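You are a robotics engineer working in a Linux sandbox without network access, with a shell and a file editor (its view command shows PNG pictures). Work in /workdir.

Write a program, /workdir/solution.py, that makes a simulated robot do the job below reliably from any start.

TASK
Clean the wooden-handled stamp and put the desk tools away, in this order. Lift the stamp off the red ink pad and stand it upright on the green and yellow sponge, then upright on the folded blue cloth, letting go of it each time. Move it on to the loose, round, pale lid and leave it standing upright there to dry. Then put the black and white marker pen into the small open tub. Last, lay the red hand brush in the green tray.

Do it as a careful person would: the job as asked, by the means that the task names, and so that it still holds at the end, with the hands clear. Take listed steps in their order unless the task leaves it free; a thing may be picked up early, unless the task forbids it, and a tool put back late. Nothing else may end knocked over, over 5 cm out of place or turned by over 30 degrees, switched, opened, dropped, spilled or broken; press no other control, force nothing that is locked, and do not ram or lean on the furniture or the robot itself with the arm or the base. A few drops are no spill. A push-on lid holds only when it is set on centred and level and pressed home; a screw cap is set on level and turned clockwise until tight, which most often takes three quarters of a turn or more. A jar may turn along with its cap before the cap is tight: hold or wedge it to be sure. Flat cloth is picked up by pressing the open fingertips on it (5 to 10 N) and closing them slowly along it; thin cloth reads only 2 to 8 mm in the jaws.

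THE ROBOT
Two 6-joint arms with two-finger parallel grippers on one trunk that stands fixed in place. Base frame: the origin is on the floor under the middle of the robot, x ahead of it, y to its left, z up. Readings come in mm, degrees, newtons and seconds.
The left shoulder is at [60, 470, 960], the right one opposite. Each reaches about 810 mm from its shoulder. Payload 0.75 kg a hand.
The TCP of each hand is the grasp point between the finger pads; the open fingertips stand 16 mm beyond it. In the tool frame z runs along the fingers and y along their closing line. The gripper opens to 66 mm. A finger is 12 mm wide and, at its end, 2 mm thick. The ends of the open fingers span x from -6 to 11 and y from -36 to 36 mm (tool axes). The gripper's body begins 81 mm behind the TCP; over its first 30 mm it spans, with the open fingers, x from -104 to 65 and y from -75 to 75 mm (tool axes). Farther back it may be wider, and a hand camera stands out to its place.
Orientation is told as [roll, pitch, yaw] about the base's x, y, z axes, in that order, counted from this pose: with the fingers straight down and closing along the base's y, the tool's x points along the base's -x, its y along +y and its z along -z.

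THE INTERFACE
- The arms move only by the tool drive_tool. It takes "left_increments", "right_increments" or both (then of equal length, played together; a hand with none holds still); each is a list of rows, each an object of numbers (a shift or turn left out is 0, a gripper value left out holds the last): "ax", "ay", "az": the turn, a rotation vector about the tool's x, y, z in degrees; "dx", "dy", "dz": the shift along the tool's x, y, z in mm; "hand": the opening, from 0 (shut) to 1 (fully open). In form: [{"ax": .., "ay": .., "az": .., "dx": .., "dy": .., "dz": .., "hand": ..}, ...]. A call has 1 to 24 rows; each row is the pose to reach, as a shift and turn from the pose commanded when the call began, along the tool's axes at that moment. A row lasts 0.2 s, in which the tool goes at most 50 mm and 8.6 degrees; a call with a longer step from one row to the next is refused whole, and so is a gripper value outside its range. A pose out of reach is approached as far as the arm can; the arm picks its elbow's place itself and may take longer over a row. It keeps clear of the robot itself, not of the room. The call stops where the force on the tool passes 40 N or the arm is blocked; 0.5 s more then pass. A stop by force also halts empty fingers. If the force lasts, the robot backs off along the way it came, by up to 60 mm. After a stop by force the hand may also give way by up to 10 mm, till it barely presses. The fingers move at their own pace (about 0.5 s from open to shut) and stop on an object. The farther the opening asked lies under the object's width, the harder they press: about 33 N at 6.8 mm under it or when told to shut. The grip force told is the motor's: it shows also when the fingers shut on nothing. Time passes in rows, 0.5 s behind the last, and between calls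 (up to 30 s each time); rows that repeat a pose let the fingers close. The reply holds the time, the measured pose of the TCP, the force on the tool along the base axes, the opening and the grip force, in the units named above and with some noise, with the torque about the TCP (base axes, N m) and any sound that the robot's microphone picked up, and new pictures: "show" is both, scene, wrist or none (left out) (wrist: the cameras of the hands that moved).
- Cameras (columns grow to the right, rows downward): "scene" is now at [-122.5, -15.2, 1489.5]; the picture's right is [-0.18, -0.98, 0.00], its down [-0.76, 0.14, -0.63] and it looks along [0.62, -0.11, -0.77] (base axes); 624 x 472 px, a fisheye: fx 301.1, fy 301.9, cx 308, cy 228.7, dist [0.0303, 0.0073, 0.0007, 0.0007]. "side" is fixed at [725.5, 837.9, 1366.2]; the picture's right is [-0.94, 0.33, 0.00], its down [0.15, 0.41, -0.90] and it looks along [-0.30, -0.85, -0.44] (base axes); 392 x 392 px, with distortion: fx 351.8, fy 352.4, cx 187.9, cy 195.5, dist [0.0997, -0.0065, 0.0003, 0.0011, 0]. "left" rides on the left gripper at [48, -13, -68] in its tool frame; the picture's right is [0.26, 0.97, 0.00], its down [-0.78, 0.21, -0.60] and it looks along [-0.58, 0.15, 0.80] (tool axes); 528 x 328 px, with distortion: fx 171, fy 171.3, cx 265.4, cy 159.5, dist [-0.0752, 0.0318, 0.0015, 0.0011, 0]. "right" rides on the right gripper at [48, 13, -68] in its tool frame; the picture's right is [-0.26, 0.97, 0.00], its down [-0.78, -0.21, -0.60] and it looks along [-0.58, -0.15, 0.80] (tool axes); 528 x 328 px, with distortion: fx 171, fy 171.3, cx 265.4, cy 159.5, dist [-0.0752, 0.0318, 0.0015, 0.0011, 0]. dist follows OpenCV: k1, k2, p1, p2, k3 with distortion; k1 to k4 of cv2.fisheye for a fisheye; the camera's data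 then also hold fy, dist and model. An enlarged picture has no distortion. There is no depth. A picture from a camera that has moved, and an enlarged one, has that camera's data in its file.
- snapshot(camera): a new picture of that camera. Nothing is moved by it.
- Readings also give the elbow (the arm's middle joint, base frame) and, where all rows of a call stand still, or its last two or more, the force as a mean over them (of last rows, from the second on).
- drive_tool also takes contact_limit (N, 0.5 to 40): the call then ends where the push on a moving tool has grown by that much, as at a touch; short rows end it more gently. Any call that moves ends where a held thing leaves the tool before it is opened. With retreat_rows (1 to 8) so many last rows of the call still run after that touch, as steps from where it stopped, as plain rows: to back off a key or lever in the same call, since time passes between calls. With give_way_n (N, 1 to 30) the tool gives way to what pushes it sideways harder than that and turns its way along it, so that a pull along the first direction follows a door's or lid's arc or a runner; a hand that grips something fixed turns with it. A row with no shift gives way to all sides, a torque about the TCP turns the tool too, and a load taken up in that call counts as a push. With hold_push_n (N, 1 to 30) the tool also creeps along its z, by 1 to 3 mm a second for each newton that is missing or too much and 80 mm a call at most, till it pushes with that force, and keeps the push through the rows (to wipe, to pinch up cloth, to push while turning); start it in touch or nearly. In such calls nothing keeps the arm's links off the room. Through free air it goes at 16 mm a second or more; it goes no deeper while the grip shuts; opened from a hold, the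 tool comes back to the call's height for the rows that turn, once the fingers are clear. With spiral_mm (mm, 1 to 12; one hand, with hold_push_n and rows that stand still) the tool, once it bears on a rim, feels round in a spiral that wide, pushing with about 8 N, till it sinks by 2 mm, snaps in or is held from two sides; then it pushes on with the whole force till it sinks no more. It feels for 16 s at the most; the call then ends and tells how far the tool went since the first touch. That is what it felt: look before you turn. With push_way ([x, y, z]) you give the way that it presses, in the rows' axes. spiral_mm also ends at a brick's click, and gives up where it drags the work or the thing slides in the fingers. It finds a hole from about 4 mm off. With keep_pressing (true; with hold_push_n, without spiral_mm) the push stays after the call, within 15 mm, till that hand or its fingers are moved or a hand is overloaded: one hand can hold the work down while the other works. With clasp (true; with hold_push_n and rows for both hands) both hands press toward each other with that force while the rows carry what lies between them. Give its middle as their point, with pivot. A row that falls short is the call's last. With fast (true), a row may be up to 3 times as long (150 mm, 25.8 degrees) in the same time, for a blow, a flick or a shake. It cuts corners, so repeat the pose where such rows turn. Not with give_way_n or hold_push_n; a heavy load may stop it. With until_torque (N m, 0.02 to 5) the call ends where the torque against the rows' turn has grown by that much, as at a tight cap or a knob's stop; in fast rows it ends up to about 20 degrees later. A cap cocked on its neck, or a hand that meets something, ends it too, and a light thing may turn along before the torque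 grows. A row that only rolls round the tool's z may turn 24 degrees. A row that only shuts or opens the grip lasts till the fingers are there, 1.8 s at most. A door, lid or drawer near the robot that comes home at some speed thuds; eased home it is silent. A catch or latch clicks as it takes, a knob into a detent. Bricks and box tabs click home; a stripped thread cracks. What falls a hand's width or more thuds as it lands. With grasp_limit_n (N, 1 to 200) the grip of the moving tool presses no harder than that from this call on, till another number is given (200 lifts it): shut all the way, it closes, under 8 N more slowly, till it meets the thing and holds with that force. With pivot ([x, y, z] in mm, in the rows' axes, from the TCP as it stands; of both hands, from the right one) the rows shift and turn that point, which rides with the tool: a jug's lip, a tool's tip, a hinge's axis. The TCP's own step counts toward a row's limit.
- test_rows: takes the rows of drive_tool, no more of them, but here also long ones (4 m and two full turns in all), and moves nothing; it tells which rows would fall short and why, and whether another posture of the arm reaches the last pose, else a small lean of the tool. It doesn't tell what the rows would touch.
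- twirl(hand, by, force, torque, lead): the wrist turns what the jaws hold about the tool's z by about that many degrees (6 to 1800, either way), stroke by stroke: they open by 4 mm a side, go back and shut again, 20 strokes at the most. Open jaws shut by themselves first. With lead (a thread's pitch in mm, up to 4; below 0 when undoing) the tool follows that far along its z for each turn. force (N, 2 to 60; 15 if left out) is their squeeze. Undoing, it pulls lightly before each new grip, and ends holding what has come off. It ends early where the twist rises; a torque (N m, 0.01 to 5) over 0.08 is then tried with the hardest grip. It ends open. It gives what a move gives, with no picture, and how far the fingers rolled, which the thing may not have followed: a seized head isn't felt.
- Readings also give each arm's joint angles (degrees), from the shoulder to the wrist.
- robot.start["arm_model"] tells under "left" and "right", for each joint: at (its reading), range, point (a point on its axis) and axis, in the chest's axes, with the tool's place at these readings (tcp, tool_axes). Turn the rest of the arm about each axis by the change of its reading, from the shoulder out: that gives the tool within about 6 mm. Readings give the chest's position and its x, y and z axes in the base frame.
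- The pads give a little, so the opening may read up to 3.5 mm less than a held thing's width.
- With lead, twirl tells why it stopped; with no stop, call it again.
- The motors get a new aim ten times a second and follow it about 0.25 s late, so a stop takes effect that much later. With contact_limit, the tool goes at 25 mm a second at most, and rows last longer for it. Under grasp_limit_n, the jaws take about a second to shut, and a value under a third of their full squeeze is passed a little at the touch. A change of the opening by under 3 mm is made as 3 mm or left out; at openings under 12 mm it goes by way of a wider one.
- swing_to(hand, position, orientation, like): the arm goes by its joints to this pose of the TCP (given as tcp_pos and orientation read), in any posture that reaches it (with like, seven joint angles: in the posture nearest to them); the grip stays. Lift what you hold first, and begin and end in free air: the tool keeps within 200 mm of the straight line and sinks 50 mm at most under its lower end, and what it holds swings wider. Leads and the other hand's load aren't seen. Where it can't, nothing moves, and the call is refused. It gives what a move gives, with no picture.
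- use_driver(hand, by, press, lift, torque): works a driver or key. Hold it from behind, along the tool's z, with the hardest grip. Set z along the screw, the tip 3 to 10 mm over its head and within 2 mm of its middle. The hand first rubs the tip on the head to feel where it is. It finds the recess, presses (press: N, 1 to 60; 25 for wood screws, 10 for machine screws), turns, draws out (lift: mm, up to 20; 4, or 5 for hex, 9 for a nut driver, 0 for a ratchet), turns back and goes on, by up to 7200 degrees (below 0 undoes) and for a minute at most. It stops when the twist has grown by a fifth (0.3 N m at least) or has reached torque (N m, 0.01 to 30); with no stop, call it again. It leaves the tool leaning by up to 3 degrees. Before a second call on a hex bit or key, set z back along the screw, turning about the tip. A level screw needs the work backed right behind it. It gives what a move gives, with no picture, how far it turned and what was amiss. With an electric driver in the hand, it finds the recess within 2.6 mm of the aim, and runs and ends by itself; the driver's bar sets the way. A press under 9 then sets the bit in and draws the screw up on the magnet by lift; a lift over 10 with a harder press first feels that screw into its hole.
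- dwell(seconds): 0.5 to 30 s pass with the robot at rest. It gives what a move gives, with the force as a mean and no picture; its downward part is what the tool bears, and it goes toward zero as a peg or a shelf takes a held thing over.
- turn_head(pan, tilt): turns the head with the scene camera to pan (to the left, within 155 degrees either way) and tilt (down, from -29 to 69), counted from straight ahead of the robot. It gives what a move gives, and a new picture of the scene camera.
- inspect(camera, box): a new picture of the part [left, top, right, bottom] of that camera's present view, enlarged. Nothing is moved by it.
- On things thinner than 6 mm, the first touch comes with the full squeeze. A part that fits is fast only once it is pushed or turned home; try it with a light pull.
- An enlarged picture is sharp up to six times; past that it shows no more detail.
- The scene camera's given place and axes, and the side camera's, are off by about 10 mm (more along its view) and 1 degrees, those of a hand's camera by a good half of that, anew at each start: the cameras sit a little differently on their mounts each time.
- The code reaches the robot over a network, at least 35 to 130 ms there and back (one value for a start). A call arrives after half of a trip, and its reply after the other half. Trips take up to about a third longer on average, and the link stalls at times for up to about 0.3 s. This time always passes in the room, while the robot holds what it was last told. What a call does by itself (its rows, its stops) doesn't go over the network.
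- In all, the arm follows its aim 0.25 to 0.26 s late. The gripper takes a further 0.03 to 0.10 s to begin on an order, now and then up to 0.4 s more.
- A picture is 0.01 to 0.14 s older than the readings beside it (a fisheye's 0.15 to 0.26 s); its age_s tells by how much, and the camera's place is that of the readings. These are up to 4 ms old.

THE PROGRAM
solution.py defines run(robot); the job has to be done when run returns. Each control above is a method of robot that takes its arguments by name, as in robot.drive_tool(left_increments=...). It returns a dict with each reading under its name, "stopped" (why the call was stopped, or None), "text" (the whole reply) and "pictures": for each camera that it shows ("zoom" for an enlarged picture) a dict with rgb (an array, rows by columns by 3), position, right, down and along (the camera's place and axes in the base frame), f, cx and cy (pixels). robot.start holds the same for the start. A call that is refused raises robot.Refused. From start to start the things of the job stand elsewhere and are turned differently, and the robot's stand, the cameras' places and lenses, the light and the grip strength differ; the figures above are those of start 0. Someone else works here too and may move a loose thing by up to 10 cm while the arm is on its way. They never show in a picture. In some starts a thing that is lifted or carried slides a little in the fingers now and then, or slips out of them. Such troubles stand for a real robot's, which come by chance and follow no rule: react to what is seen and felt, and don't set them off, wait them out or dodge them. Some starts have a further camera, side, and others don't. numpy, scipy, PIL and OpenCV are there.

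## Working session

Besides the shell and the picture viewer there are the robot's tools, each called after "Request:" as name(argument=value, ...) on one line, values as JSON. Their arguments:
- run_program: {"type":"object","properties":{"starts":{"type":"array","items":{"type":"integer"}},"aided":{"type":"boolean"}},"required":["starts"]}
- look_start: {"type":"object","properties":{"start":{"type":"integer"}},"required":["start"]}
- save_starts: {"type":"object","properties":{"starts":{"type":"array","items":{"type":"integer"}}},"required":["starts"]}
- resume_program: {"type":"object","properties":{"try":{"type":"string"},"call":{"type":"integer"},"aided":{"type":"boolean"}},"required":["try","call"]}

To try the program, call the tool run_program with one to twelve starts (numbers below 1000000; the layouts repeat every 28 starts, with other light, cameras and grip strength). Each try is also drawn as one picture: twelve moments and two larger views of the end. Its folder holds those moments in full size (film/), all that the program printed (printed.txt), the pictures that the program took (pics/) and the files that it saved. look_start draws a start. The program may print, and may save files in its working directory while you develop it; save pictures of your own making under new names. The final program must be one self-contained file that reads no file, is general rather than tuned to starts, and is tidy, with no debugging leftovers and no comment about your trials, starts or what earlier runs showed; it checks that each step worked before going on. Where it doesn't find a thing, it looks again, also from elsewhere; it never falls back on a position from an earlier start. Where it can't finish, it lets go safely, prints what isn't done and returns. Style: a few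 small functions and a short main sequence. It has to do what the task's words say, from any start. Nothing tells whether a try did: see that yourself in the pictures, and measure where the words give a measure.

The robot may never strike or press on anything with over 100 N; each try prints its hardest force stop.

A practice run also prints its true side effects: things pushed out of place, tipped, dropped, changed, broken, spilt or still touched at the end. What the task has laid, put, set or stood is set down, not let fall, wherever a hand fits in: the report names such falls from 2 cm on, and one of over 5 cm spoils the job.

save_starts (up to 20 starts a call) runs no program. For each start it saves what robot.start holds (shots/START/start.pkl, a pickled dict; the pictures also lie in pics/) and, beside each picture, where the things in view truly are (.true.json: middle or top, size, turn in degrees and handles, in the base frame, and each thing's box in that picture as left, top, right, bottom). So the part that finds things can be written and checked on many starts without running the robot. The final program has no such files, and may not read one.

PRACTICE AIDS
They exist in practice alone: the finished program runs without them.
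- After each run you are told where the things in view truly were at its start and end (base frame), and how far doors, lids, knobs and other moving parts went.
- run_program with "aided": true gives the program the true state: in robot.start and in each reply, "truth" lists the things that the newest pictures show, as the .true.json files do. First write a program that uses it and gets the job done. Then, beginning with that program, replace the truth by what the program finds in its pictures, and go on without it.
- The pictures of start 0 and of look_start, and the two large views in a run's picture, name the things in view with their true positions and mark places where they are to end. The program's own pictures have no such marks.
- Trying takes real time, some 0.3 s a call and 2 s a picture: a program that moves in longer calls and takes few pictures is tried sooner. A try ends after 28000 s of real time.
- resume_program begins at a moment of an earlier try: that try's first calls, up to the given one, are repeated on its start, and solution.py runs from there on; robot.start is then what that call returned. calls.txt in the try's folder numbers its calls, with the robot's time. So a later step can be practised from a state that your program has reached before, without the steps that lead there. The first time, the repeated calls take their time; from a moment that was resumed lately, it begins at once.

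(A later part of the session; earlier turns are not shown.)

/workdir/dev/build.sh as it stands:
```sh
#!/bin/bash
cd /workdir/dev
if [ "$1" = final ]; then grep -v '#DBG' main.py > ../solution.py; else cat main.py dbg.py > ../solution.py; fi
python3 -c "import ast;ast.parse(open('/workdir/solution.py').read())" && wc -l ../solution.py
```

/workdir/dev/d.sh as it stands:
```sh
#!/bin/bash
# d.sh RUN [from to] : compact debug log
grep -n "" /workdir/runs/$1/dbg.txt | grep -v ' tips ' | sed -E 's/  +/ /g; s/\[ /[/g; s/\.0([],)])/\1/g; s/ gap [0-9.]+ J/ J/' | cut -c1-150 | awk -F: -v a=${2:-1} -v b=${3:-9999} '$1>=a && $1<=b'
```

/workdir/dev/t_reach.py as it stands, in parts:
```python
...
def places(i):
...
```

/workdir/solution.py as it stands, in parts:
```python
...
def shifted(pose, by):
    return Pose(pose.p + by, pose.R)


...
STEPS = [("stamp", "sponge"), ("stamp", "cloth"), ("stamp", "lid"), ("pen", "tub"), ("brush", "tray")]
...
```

Request:
run_program(starts=[201,214,222], aided=true)

```text
start 201: the program ran to its end; ended at 75 s after 48 calls; force stops 0; side effects: none; picture: runs/037_start201/film.png
truly, at the start (base frame, mm): rubber stamp middle [324.0, 124.0, 913.0], turned -90.0 degrees; sponge middle [514.0, 187.0, 876.0]; folded cleaning cloth middle [612.0, -5.0, 870.0], turned -142.0 degrees; lid middle [340.0, -36.0, 865.0], turned -90.0 degrees; marker pen middle [330.0, -291.0, 869.0], turned 85.0 degrees; tub top [416.0, -190.0, 864.0], turned -47.0 degrees; hand brush middle [271.0, -384.0, 899.0], turned -93.0 degrees; display tray top [478.0, -564.0, 864.0], turned 113.0 degrees; small bowl cover tub middle [416.0, -190.0, 894.0], turned -47.0 degrees; delivery note middle [470.0, 324.0, 860.0], turned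 -90.0 degrees; kitchen scale middle [605.0, 499.0, 869.0], turned 0.0 degrees; empty label core middle [580.0, 304.0, 891.0], turned -90.0 degrees; kitchen scale tare button middle [660.0, 413.0, 879.0], slid to -0.0 (shut 0.0, open 2.0); display tray middle [478.0, -564.0, 880.0], turned 113.0 degrees; print key middle [743.0, 362.0, 901.0], slid to -0.0 (shut 0.0, open 4.0); top bench drawer middle [481.0, 302.0, 728.0], slid to 0.0 (shut 0.0, open 400.0)
truly, at the end (base frame, mm): rubber stamp middle [324.0, 124.0, 913.0], turned -90.0 degrees; sponge middle [514.0, 187.0, 876.0]; folded cleaning cloth middle [612.0, -5.0, 870.0], turned -142.0 degrees; lid middle [340.0, -36.0, 865.0], turned -90.0 degrees; marker pen middle [427.0, -187.0, 918.0], turned 16.0 degrees; tub top [409.0, -187.0, 864.0], turned -48.0 degrees; hand brush middle [269.0, -384.0, 899.0], turned -88.0 degrees; display tray top [478.0, -564.0, 864.0], turned 113.0 degrees; delivery note middle [470.0, 324.0, 860.0], turned -90.0 degrees; kitchen scale middle [605.0, 499.0, 869.0], turned 0.0 degrees
truly, parts that move: kitchen scale tare button slides from 0 (shut) to 2 (open) mm: -0 at the start, -0 to -0 on the way, -0 at the end; print key slides from 0 (shut) to 4 (open) mm: -0 at the start, -0 to -0 on the way, -0 at the end; top bench drawer slides from 0 (shut) to 400 (open) mm: 0 at the start, 0 to 0 on the way, 0 at the end; right cupboard door turns from 0 (shut) to 105 (open) degrees: 0 at the start, 0 to 0 on the way, 0 at the end; front carton flap turns from 0 (shut) to 150 (open) degrees: 128 at the start, 128 to 128 on the way, 128 at the end; right carton flap turns from 0 (shut) to 150 (open) degrees: 112 at the start, 112 to 112 on the way, 112 at the end
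The pen is in the tub.
Done.

start 214: the program ran to its end; ended at 74 s after 43 calls; force stops 0; side effects: none; picture: runs/037_start214/film.png
truly, at the start (base frame, mm): rubber stamp middle [274.0, 38.0, 913.0], turned -90.0 degrees; sponge middle [462.0, 107.0, 876.0]; folded cleaning cloth middle [537.0, -86.0, 870.0], turned -71.0 degrees; lid middle [290.0, -122.0, 865.0], turned -90.0 degrees; marker pen middle [270.0, -292.0, 869.0], turned -90.0 degrees; tub top [486.0, -271.0, 864.0], turned 144.0 degrees; hand brush middle [232.0, -593.0, 899.0], turned -91.0 degrees; display tray top [380.0, -569.0, 864.0], turned -95.0 degrees; kitchen scale middle [555.0, 413.0, 869.0], turned 0.0 degrees; delivery note middle [420.0, 238.0, 860.0], turned -90.0 degrees; small bowl cover tub middle [486.0, -271.0, 894.0], turned 144.0 degrees; display tray middle [380.0, -569.0, 880.0], turned -95.0 degrees; empty label core middle [530.0, 218.0, 891.0], turned -90.0 degrees
truly, at the end (base frame, mm): rubber stamp middle [274.0, 38.0, 913.0], turned -90.0 degrees; sponge middle [462.0, 107.0, 876.0]; folded cleaning cloth middle [537.0, -86.0, 870.0], turned -71.0 degrees; lid middle [290.0, -122.0, 865.0], turned -90.0 degrees; marker pen middle [509.0, -261.0, 918.0], turned -100.0 degrees; tub top [502.0, -276.0, 864.0], turned 131.0 degrees; hand brush middle [232.0, -593.0, 899.0], turned -91.0 degrees; display tray top [380.0, -569.0, 864.0], turned -95.0 degrees; kitchen scale middle [555.0, 413.0, 869.0], turned 0.0 degrees; delivery note middle [420.0, 238.0, 860.0], turned -90.0 degrees
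truly, parts that move: right cupboard door turns from 0 (shut) to 105 (open) degrees: 0 at the start, 0 to 0 on the way, 0 at the end; right carton flap turns from 0 (shut) to 150 (open) degrees: 112 at the start, 112 to 112 on the way, 112 at the end; front carton flap turns from 0 (shut) to 150 (open) degrees: 128 at the start, 128 to 128 on the way, 128 at the end
The pen is in the tub.
Done.

start 222: the program ran to its end; ended at 85 s after 51 calls; force stops 0; side effects: none; picture: runs/037_start222/film.png
truly, at the start (base frame, mm): rubber stamp middle [274.0, 193.0, 913.0], turned -90.0 degrees; sponge middle [451.0, 262.0, 876.0]; folded cleaning cloth middle [517.0, 55.0, 870.0], turned -99.0 degrees; lid middle [290.0, 33.0, 865.0], turned -90.0 degrees; marker pen middle [250.0, -65.0, 869.0], turned 161.0 degrees; tub top [456.0, -122.0, 864.0], turned 72.0 degrees; hand brush middle [267.0, -320.0, 899.0], turned -89.0 degrees; display tray top [446.0, -392.0, 864.0], turned -105.0 degrees; ink pad middle [310.0, 193.0, 868.0], turned -90.0 degrees; small bowl cover tub middle [456.0, -122.0, 894.0], turned 72.0 degrees; display tray middle [446.0, -392.0, 880.0], turned -105.0 degrees; front carton flap middle [694.0, 55.0, 1007.0], turned to 128.0 degrees (shut 0.0, open 150.0); delivery note middle [420.0, 393.0, 860.0], turned -90.0 degrees; empty label core middle [530.0, 373.0, 891.0], turned -90.0 degrees
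truly, at the end (base frame, mm): rubber stamp middle [274.0, 193.0, 913.0], turned -90.0 degrees; sponge middle [451.0, 262.0, 876.0]; folded cleaning cloth middle [517.0, 55.0, 870.0], turned -99.0 degrees; lid middle [290.0, 33.0, 865.0], turned -90.0 degrees; marker pen middle [474.0, -108.0, 917.0], turned 54.0 degrees; tub top [458.0, -118.0, 864.0], turned 70.0 degrees; hand brush middle [267.0, -320.0, 899.0], turned -89.0 degrees; display tray top [446.0, -392.0, 864.0], turned -105.0 degrees; delivery note middle [420.0, 393.0, 860.0], turned -90.0 degrees; kitchen scale middle [555.0, 568.0, 869.0], turned 0.0 degrees; empty label core middle [530.0, 373.0, 891.0], turned -90.0 degrees; ink pad middle [310.0, 193.0, 868.0], turned -90.0 degrees
truly, parts that move: front carton flap turns from 0 (shut) to 150 (open) degrees: 128 at the start, 128 to 128 on the way, 128 at the end; kitchen scale tare button slides from 0 (shut) to 2 (open) mm: -0 at the start, -0 to -0 on the way, -0 at the end; left cupboard door turns from 0 (shut) to 105 (open) degrees: 0 at the start, 0 to 0 on the way, 0 at the end; right carton flap turns from 0 (shut) to 150 (open) degrees: 112 at the start, 112 to 112 on the way, 112 at the end
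The pen is in the tub.
Done.
```

```bash
cd /workdir && dev/build.sh; for s in 201 214 222; do echo $s; dev/d.sh 037_start$s | grep 'hand:pen\|held:pen\|reconc\|truth\|grip 0' | cut -c1-140; done
```

```text
873 ../solution.py
201
22: fit#14 hand:pen 0.86 ([326, -295, 852], 88) [2.5 -19. -8.4] ([330, -291, 869], 85, 0)
25: fit#16 hand:pen 0.97 ([331, -290, 855], 87) [5.4 3.7 2.9] ([330, -291, 869], 85, 0)
33: grip 0 gap 15.5
34: truth grasped pen ([333, -291, 869], 85, 1)
36: truth lifted pen ([330, -292, 1005], 86, 2)
41: fit#29 held:pen 0.89 ([440, -126, 1048], 51) [24.4 26.5 19.9] [-1. 7. -4.] ([426, -145, 1073], 60, 62)
42: reconciled [36.7 24.2 10.2]
46: fit#32 held:pen 0.86 ([415, -160, 1028], 48) [-6.9 -3.6 1.3] [1. 1. 1.] ([394, -176, 1059], 59, 65)
47: reconciled [-4.3 -4.2 -0.9]
53: fit#37 held:pen 0.87 ([421, -155, 1029], 49) [-3.3 1.3 2.3] [0. 0. 1.] ([401, -172, 1060], 59, 65)
54: reconciled [-0.4 0.6 -0.2]
55: truth hover pen ([401, -172, 1060], 59, 65)
58: truth down pen ([399, -172, 960], 60, 63)
65: truth left pen ([427, -187, 918], 16, 132)
66: truth left tub ([409, -187, 894], -48, 0)
214
22: fit#14 hand:pen 0.81 ([275, -295, 856], -90) [12.2 7.8 -4.4] ([270, -292, 869], -90, 0)
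25: fit#16 hand:pen 0.83 ([273, -291, 857], -90) [-2.5 4.1 1.4] ([270, -292, 869], -90, 0)
33: grip 0 gap 15.5
34: truth grasped pen ([271, -292, 869], -90, 0)
36: truth lifted pen ([267, -293, 1010], -89, 1)
41: fit#29 held:pen 0.45 ([552, -320, 1052], -142) [55.3 -51.1 23.6] [-0. 4. -1.] ([519, -298, 1079], -136, 63)
42: reconciled [49.5 -48.5 27.3]
46: fit#32 held:pen 0.73 ([468, -256, 1056], -146) [-26.7 13.7 25.3] [1. 1. 1.] ([468, -251, 1056], -136, 66)
47: reconciled [5.3 1. 1.7]
48: truth hover pen ([468, -251, 1056], -136, 66)
51: truth down pen ([465, -254, 953], -138, 55)
58: truth left pen ([509, -261, 918], -100, 131)
59: truth left tub ([502, -276, 894], 131, 0)
222
22: fit#14 hand:pen 0.57 ([255, -53, 853], 158) [-6.1 2.4 -6.7] ([250, -65, 869], 161, 0)
25: fit#16 hand:pen 0.39 ([245, -54, 858], 157) [-10. -1.2 4.9] ([250, -65, 869], 161, 0)
36: grip 0 gap 15.8
37: truth grasped pen ([251, -61, 869], 157, 2)
40: truth lifted pen ([250, -62, 1018], 158, 5)
45: fit#32 held:pen 0.48 ([567, -87, 1045], 65) [89.1 5.4 17.4] [-1. -0. 0.] ([522, -101, 1075], 63, 61)
46: reconciled [72.8 6.9 27.9]
50: fit#35 held:pen 0.90 ([474, -86, 1032], 54) [0.7 1.2 4.1] [-1. 7. -3.] ([446, -103, 1050], 64, 62)
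51: reconciled [4.2 0.8 1.4]
57: fit#40 held:pen 0.90 ([476, -92, 1034], 54) [-4.8 0.9 5.6] [1. -1. 2.] ([450, -110, 1050], 63, 66)
58: reconciled [1.8 0.1 0.6]
59: truth hover pen ([450, -110, 1050], 63, 66)
62: truth down pen ([452, -110, 957], 64, 65)
69: truth left pen ([474, -108, 917], 54, 70)
70: truth left tub ([458, -118, 894], 70, 0)
```

```bash
cd /workdir && dev/build.sh && cat >> solution.py <<'E'
STEPS[:] = [("pen", "tub")]
_approach = approach; _n = []
def approach(desk, arm, name, target):
    thing, grasp = _approach(desk, arm, name, target)
    if not _n:
        _n.append(1); by = 50 * grasp.R[:, 0]; desk.places[name] = shifted(desk.places[name], by)
        return shifted(thing, by), shifted(grasp, by)
    return thing, grasp
E
```

```text
873 ../solution.py
```

Request:
run_program(starts=[201,214,222], aided=true)

```text
start 201: the program ran to its end; ended at 95 s after 58 calls; force stops 0; side effects: none; picture: runs/038_start201/film.png
truly, at the start (base frame, mm): rubber stamp middle [324.0, 124.0, 913.0], turned -90.0 degrees; sponge middle [514.0, 187.0, 876.0]; folded cleaning cloth middle [612.0, -5.0, 870.0], turned -142.0 degrees; lid middle [340.0, -36.0, 865.0], turned -90.0 degrees; marker pen middle [330.0, -291.0, 869.0], turned 85.0 degrees; tub top [416.0, -190.0, 864.0], turned -47.0 degrees; hand brush middle [271.0, -384.0, 899.0], turned -93.0 degrees; display tray top [478.0, -564.0, 864.0], turned 113.0 degrees; small bowl cover tub middle [416.0, -190.0, 894.0], turned -47.0 degrees; delivery note middle [470.0, 324.0, 860.0], turned -90.0 degrees; kitchen scale middle [605.0, 499.0, 869.0], turned 0.0 degrees; empty label core middle [580.0, 304.0, 891.0], turned -90.0 degrees; kitchen scale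 tare button middle [660.0, 413.0, 879.0], slid to -0.0 (shut 0.0, open 2.0); display tray middle [478.0, -564.0, 880.0], turned 113.0 degrees; print key middle [743.0, 362.0, 901.0], slid to -0.0 (shut 0.0, open 4.0); top bench drawer middle [481.0, 302.0, 728.0], slid to 0.0 (shut 0.0, open 400.0)
truly, at the end (base frame, mm): rubber stamp middle [324.0, 124.0, 913.0], turned -90.0 degrees; sponge middle [514.0, 187.0, 876.0]; folded cleaning cloth middle [612.0, -5.0, 870.0], turned -142.0 degrees; lid middle [340.0, -36.0, 865.0], turned -90.0 degrees; marker pen middle [421.0, -173.0, 918.0], turned 53.0 degrees; tub top [411.0, -187.0, 864.0], turned -49.0 degrees; hand brush middle [269.0, -384.0, 899.0], turned -88.0 degrees; display tray top [478.0, -564.0, 864.0], turned 113.0 degrees; delivery note middle [470.0, 324.0, 860.0], turned -90.0 degrees; kitchen scale middle [605.0, 499.0, 869.0], turned 0.0 degrees
truly, parts that move: kitchen scale tare button slides from 0 (shut) to 2 (open) mm: -0 at the start, -0 to -0 on the way, -0 at the end; print key slides from 0 (shut) to 4 (open) mm: -0 at the start, -0 to -0 on the way, -0 at the end; top bench drawer slides from 0 (shut) to 400 (open) mm: 0 at the start, 0 to 0 on the way, 0 at the end; right cupboard door turns from 0 (shut) to 105 (open) degrees: 0 at the start, 0 to 0 on the way, 0 at the end; front carton flap turns from 0 (shut) to 150 (open) degrees: 128 at the start, 128 to 128 on the way, 128 at the end; right carton flap turns from 0 (shut) to 150 (open) degrees: 112 at the start, 112 to 112 on the way, 112 at the end
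pen to tub: the pen is not where it was
The pen is in the tub.
Done.

start 214: the program ran to its end; ended at 148 s after 81 calls; force stops 0; side effects: none; picture: runs/038_start214/film.png
truly, at the start (base frame, mm): rubber stamp middle [274.0, 38.0, 913.0], turned -90.0 degrees; sponge middle [462.0, 107.0, 876.0]; folded cleaning cloth middle [537.0, -86.0, 870.0], turned -71.0 degrees; lid middle [290.0, -122.0, 865.0], turned -90.0 degrees; marker pen middle [270.0, -292.0, 869.0], turned -90.0 degrees; tub top [486.0, -271.0, 864.0], turned 144.0 degrees; hand brush middle [232.0, -593.0, 899.0], turned -91.0 degrees; display tray top [380.0, -569.0, 864.0], turned -95.0 degrees; kitchen scale middle [555.0, 413.0, 869.0], turned 0.0 degrees; delivery note middle [420.0, 238.0, 860.0], turned -90.0 degrees; small bowl cover tub middle [486.0, -271.0, 894.0], turned 144.0 degrees; display tray middle [380.0, -569.0, 880.0], turned -95.0 degrees; empty label core middle [530.0, 218.0, 891.0], turned -90.0 degrees
truly, at the end (base frame, mm): rubber stamp middle [274.0, 38.0, 913.0], turned -90.0 degrees; sponge middle [462.0, 107.0, 876.0]; folded cleaning cloth middle [537.0, -86.0, 870.0], turned -71.0 degrees; lid middle [290.0, -122.0, 865.0], turned -90.0 degrees; marker pen middle [501.0, -256.0, 918.0], turned -134.0 degrees; hand brush middle [232.0, -593.0, 899.0], turned -91.0 degrees; display tray top [380.0, -569.0, 864.0], turned -95.0 degrees; kitchen scale middle [555.0, 413.0, 869.0], turned 0.0 degrees; delivery note middle [420.0, 238.0, 860.0], turned -90.0 degrees
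truly, parts that move: right cupboard door turns from 0 (shut) to 105 (open) degrees: 0 at the start, 0 to 0 on the way, 0 at the end; right carton flap turns from 0 (shut) to 150 (open) degrees: 112 at the start, 112 to 112 on the way, 112 at the end; front carton flap turns from 0 (shut) to 150 (open) degrees: 128 at the start, 128 to 128 on the way, 128 at the end; left cupboard door turns from 0 (shut) to 105 (open) degrees: 0 at the start, 0 to 0 on the way, 0 at the end
pen to tub: the pen is held too short for the hand to clear the tub
The pen is in the tub.
Done.

start 222: the program ran to its end; ended at 277 s after 155 calls; force stops 0; side effects: marker is still touched; picture: runs/038_start222/film.png
truly, at the start (base frame, mm): rubber stamp middle [274.0, 193.0, 913.0], turned -90.0 degrees; sponge middle [451.0, 262.0, 876.0]; folded cleaning cloth middle [517.0, 55.0, 870.0], turned -99.0 degrees; lid middle [290.0, 33.0, 865.0], turned -90.0 degrees; marker pen middle [250.0, -65.0, 869.0], turned 161.0 degrees; tub top [456.0, -122.0, 864.0], turned 72.0 degrees; hand brush middle [267.0, -320.0, 899.0], turned -89.0 degrees; display tray top [446.0, -392.0, 864.0], turned -105.0 degrees; ink pad middle [310.0, 193.0, 868.0], turned -90.0 degrees; small bowl cover tub middle [456.0, -122.0, 894.0], turned 72.0 degrees; display tray middle [446.0, -392.0, 880.0], turned -105.0 degrees; front carton flap middle [694.0, 55.0, 1007.0], turned to 128.0 degrees (shut 0.0, open 150.0); delivery note middle [420.0, 393.0, 860.0], turned -90.0 degrees; empty label core middle [530.0, 373.0, 891.0], turned -90.0 degrees
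truly, at the end (base frame, mm): rubber stamp middle [274.0, 193.0, 913.0], turned -90.0 degrees; sponge middle [451.0, 262.0, 876.0]; folded cleaning cloth middle [517.0, 55.0, 870.0], turned -99.0 degrees; lid middle [290.0, 33.0, 865.0], turned -90.0 degrees; marker pen middle [92.0, 126.0, 841.0], turned -136.0 degrees; tub top [476.0, -129.0, 864.0], turned 70.0 degrees; hand brush middle [267.0, -320.0, 899.0], turned -89.0 degrees; display tray top [446.0, -392.0, 864.0], turned -105.0 degrees; delivery note middle [420.0, 393.0, 860.0], turned -90.0 degrees; kitchen scale middle [555.0, 568.0, 869.0], turned 0.0 degrees; empty label core middle [530.0, 373.0, 891.0], turned -90.0 degrees; ink pad middle [310.0, 193.0, 868.0], turned -90.0 degrees
truly, parts that move: front carton flap turns from 0 (shut) to 150 (open) degrees: 128 at the start, 128 to 128 on the way, 128 at the end; kitchen scale tare button slides from 0 (shut) to 2 (open) mm: -0 at the start, -0 to -0 on the way, -0 at the end; left cupboard door turns from 0 (shut) to 105 (open) degrees: 0 at the start, 0 to 0 on the way, 0 at the end; right carton flap turns from 0 (shut) to 150 (open) degrees: 112 at the start, 112 to 112 on the way, 112 at the end; top bench drawer slides from 0 (shut) to 400 (open) mm: 0 at the start, 0 to 0 on the way, 0 at the end; clear key slides from 0 (shut) to 4 (open) mm: -0 at the start, -0 to -0 on the way, -0 at the end
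pen to tub: the pen is nowhere to be seen
pen to tub: the pen is nowhere to be seen
pen to tub: the pen is nowhere to be seen
pen to tub: the pen is nowhere to be seen
pen to tub: the pen is nowhere to be seen
Not done: pen to tub
```

```bash
cd /workdir && dev/build.sh; for s in 201 214 222; do echo $s; dev/d.sh 038_start$s | grep 'held:pen\|reconc\|truth\|PRINT' | cut -c1-140; done
```

```text
873 ../solution.py
201
27:PRINT pen to tub: the pen is not where it was
52: truth grasped pen ([336, -350, 869], 84, 1)
54: truth lifted pen ([334, -350, 1007], 85, 2)
59: fit#44 held:pen 0.89 ([444, -141, 1048], 49) [28.6 12.4 18.5] [-0. 8. -4.] ([429, -160, 1073], 59, 62)
60: reconciled [37.7 10.5 11.4]
64: fit#47 held:pen 0.89 ([417, -160, 1029], 49) [-6.2 -2.2 2.3] [-0. -1. -1.] ([398, -177, 1057], 58, 65)
65: reconciled [-2.8 -3.1 -0.6]
66: truth hover pen ([398, -177, 1057], 58, 65)
69: truth down pen ([401, -174, 959], 58, 63)
76: truth left pen ([421, -173, 918], 53, 130)
77: truth left tub ([411, -187, 894], -49, 0)
81:PRINT The pen is in the tub.
82:PRINT Done.
214
34: truth grasped pen ([271, -292, 869], -90, 0)
36: truth lifted pen ([267, -294, 1009], -89, 2)
41: fit#29 held:pen 0.52 ([548, -263, 1054], -136) [53.8 4.5 25.1] [-0. 4. -2.] ([516, -246, 1080], -130, 63)
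42: reconciled [58.5 2.8 22.1]
43:PRINT pen to tub: the pen is held too short for the hand to clear the tub
77: truth grasped pen ([272, -284, 869], -91, 0)
79: truth lifted pen ([272, -285, 1010], -90, 3)
84: fit#66 held:pen 0.80 ([493, -263, 1034], -133) [0.2 4.1 6.3] [0. 1. 0.] ([500, -261, 1032], -132, 63)
85: reconciled [6.2 1.7 1.9]
90: fit#70 held:pen 0.83 ([488, -265, 1032], -133) [-2.8 1.1 2.9] [0. 1. -0.] ([492, -262, 1031], -131, 63)
91: reconciled [0.7 -0.3 0.3]
92: truth hover pen ([492, -262, 1031], -131, 63)
95: truth down pen ([497, -264, 934], -133, 64)
102: truth left pen ([501, -256, 918], -134, 53)
103: truth left tub ([490, -269, 894], 144, 0)
107:PRINT The pen is in the tub.
108:PRINT Done.
222
35: truth grasped pen ([250, -66, 869], 160, 0)
38: truth lifted pen ([249, -66, 1020], 162, 3)
43: fit#30 held:pen 0.64 ([527, -62, 1060], 70) [49.6 28.3 28.5] [-2. -1. 0.] ([484, -77, 1090], 71, 61)
44: reconciled [59.6 27.7 21.9]
48: fit#33 held:pen 0.86 ([443, -84, 1050], 63) [-27.4 2.6 22.8] [0. 3. -1.] ([419, -102, 1066], 71, 62)
49: reconciled [1.3 -0.6 0.5]
50: truth hover pen ([419, -102, 1066], 71, 62)
53: truth down pen ([429, -97, 970], 67, 41)
62: fit#42 held:pen 0.55 ([273, 92, 1057], 101) [15.6 31.6 30.6] [-21. -5. 2.] ([254, 79, 1079], 96, 37)
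63: reconciled [34.2 37. 10.3]
67: fit#45 held:pen 0.77 ([264, 58, 1049], 127) [11.3 -0.1 16.8] [9. -7. 1.] ([224, 26, 1078], 96, 61)
68: reconciled [21.8 2.1 4.9]
73: fit#49 held:pen 0.79 ([213, 58, 1058], 125) [-32.8 1.1 30.1] [3. -3. -2.] ([191, 29, 1069], 97, 50)
74: reconciled [-8.4 6.9 -1.3]
81: fit#55 held:pen 0.82 ([217, 55, 1059], 127) [-27.3 -2.6 32.4] [3. -2. -2.] ([197, 25, 1069], 97, 47)
82: reconciled [-1.6 3.2 -0.2]
83: truth hover pen ([197, 25, 1069], 97, 47)
86: truth down pen ([201, 24, 977], 96, 45)
93: truth left pen ([92, 126, 841], -136, 54)
94: truth left tub ([476, -129, 894], 70, 0)
114:PRINT pen to tub: the pen is nowhere to be seen
131:PRINT pen to tub: the pen is nowhere to be seen
148:PRINT pen to tub: the pen is nowhere to be seen
165:PRINT pen to tub: the pen is nowhere to be seen
182:PRINT pen to tub: the pen is nowhere to be seen
185:PRINT Not done: pen to tub
```

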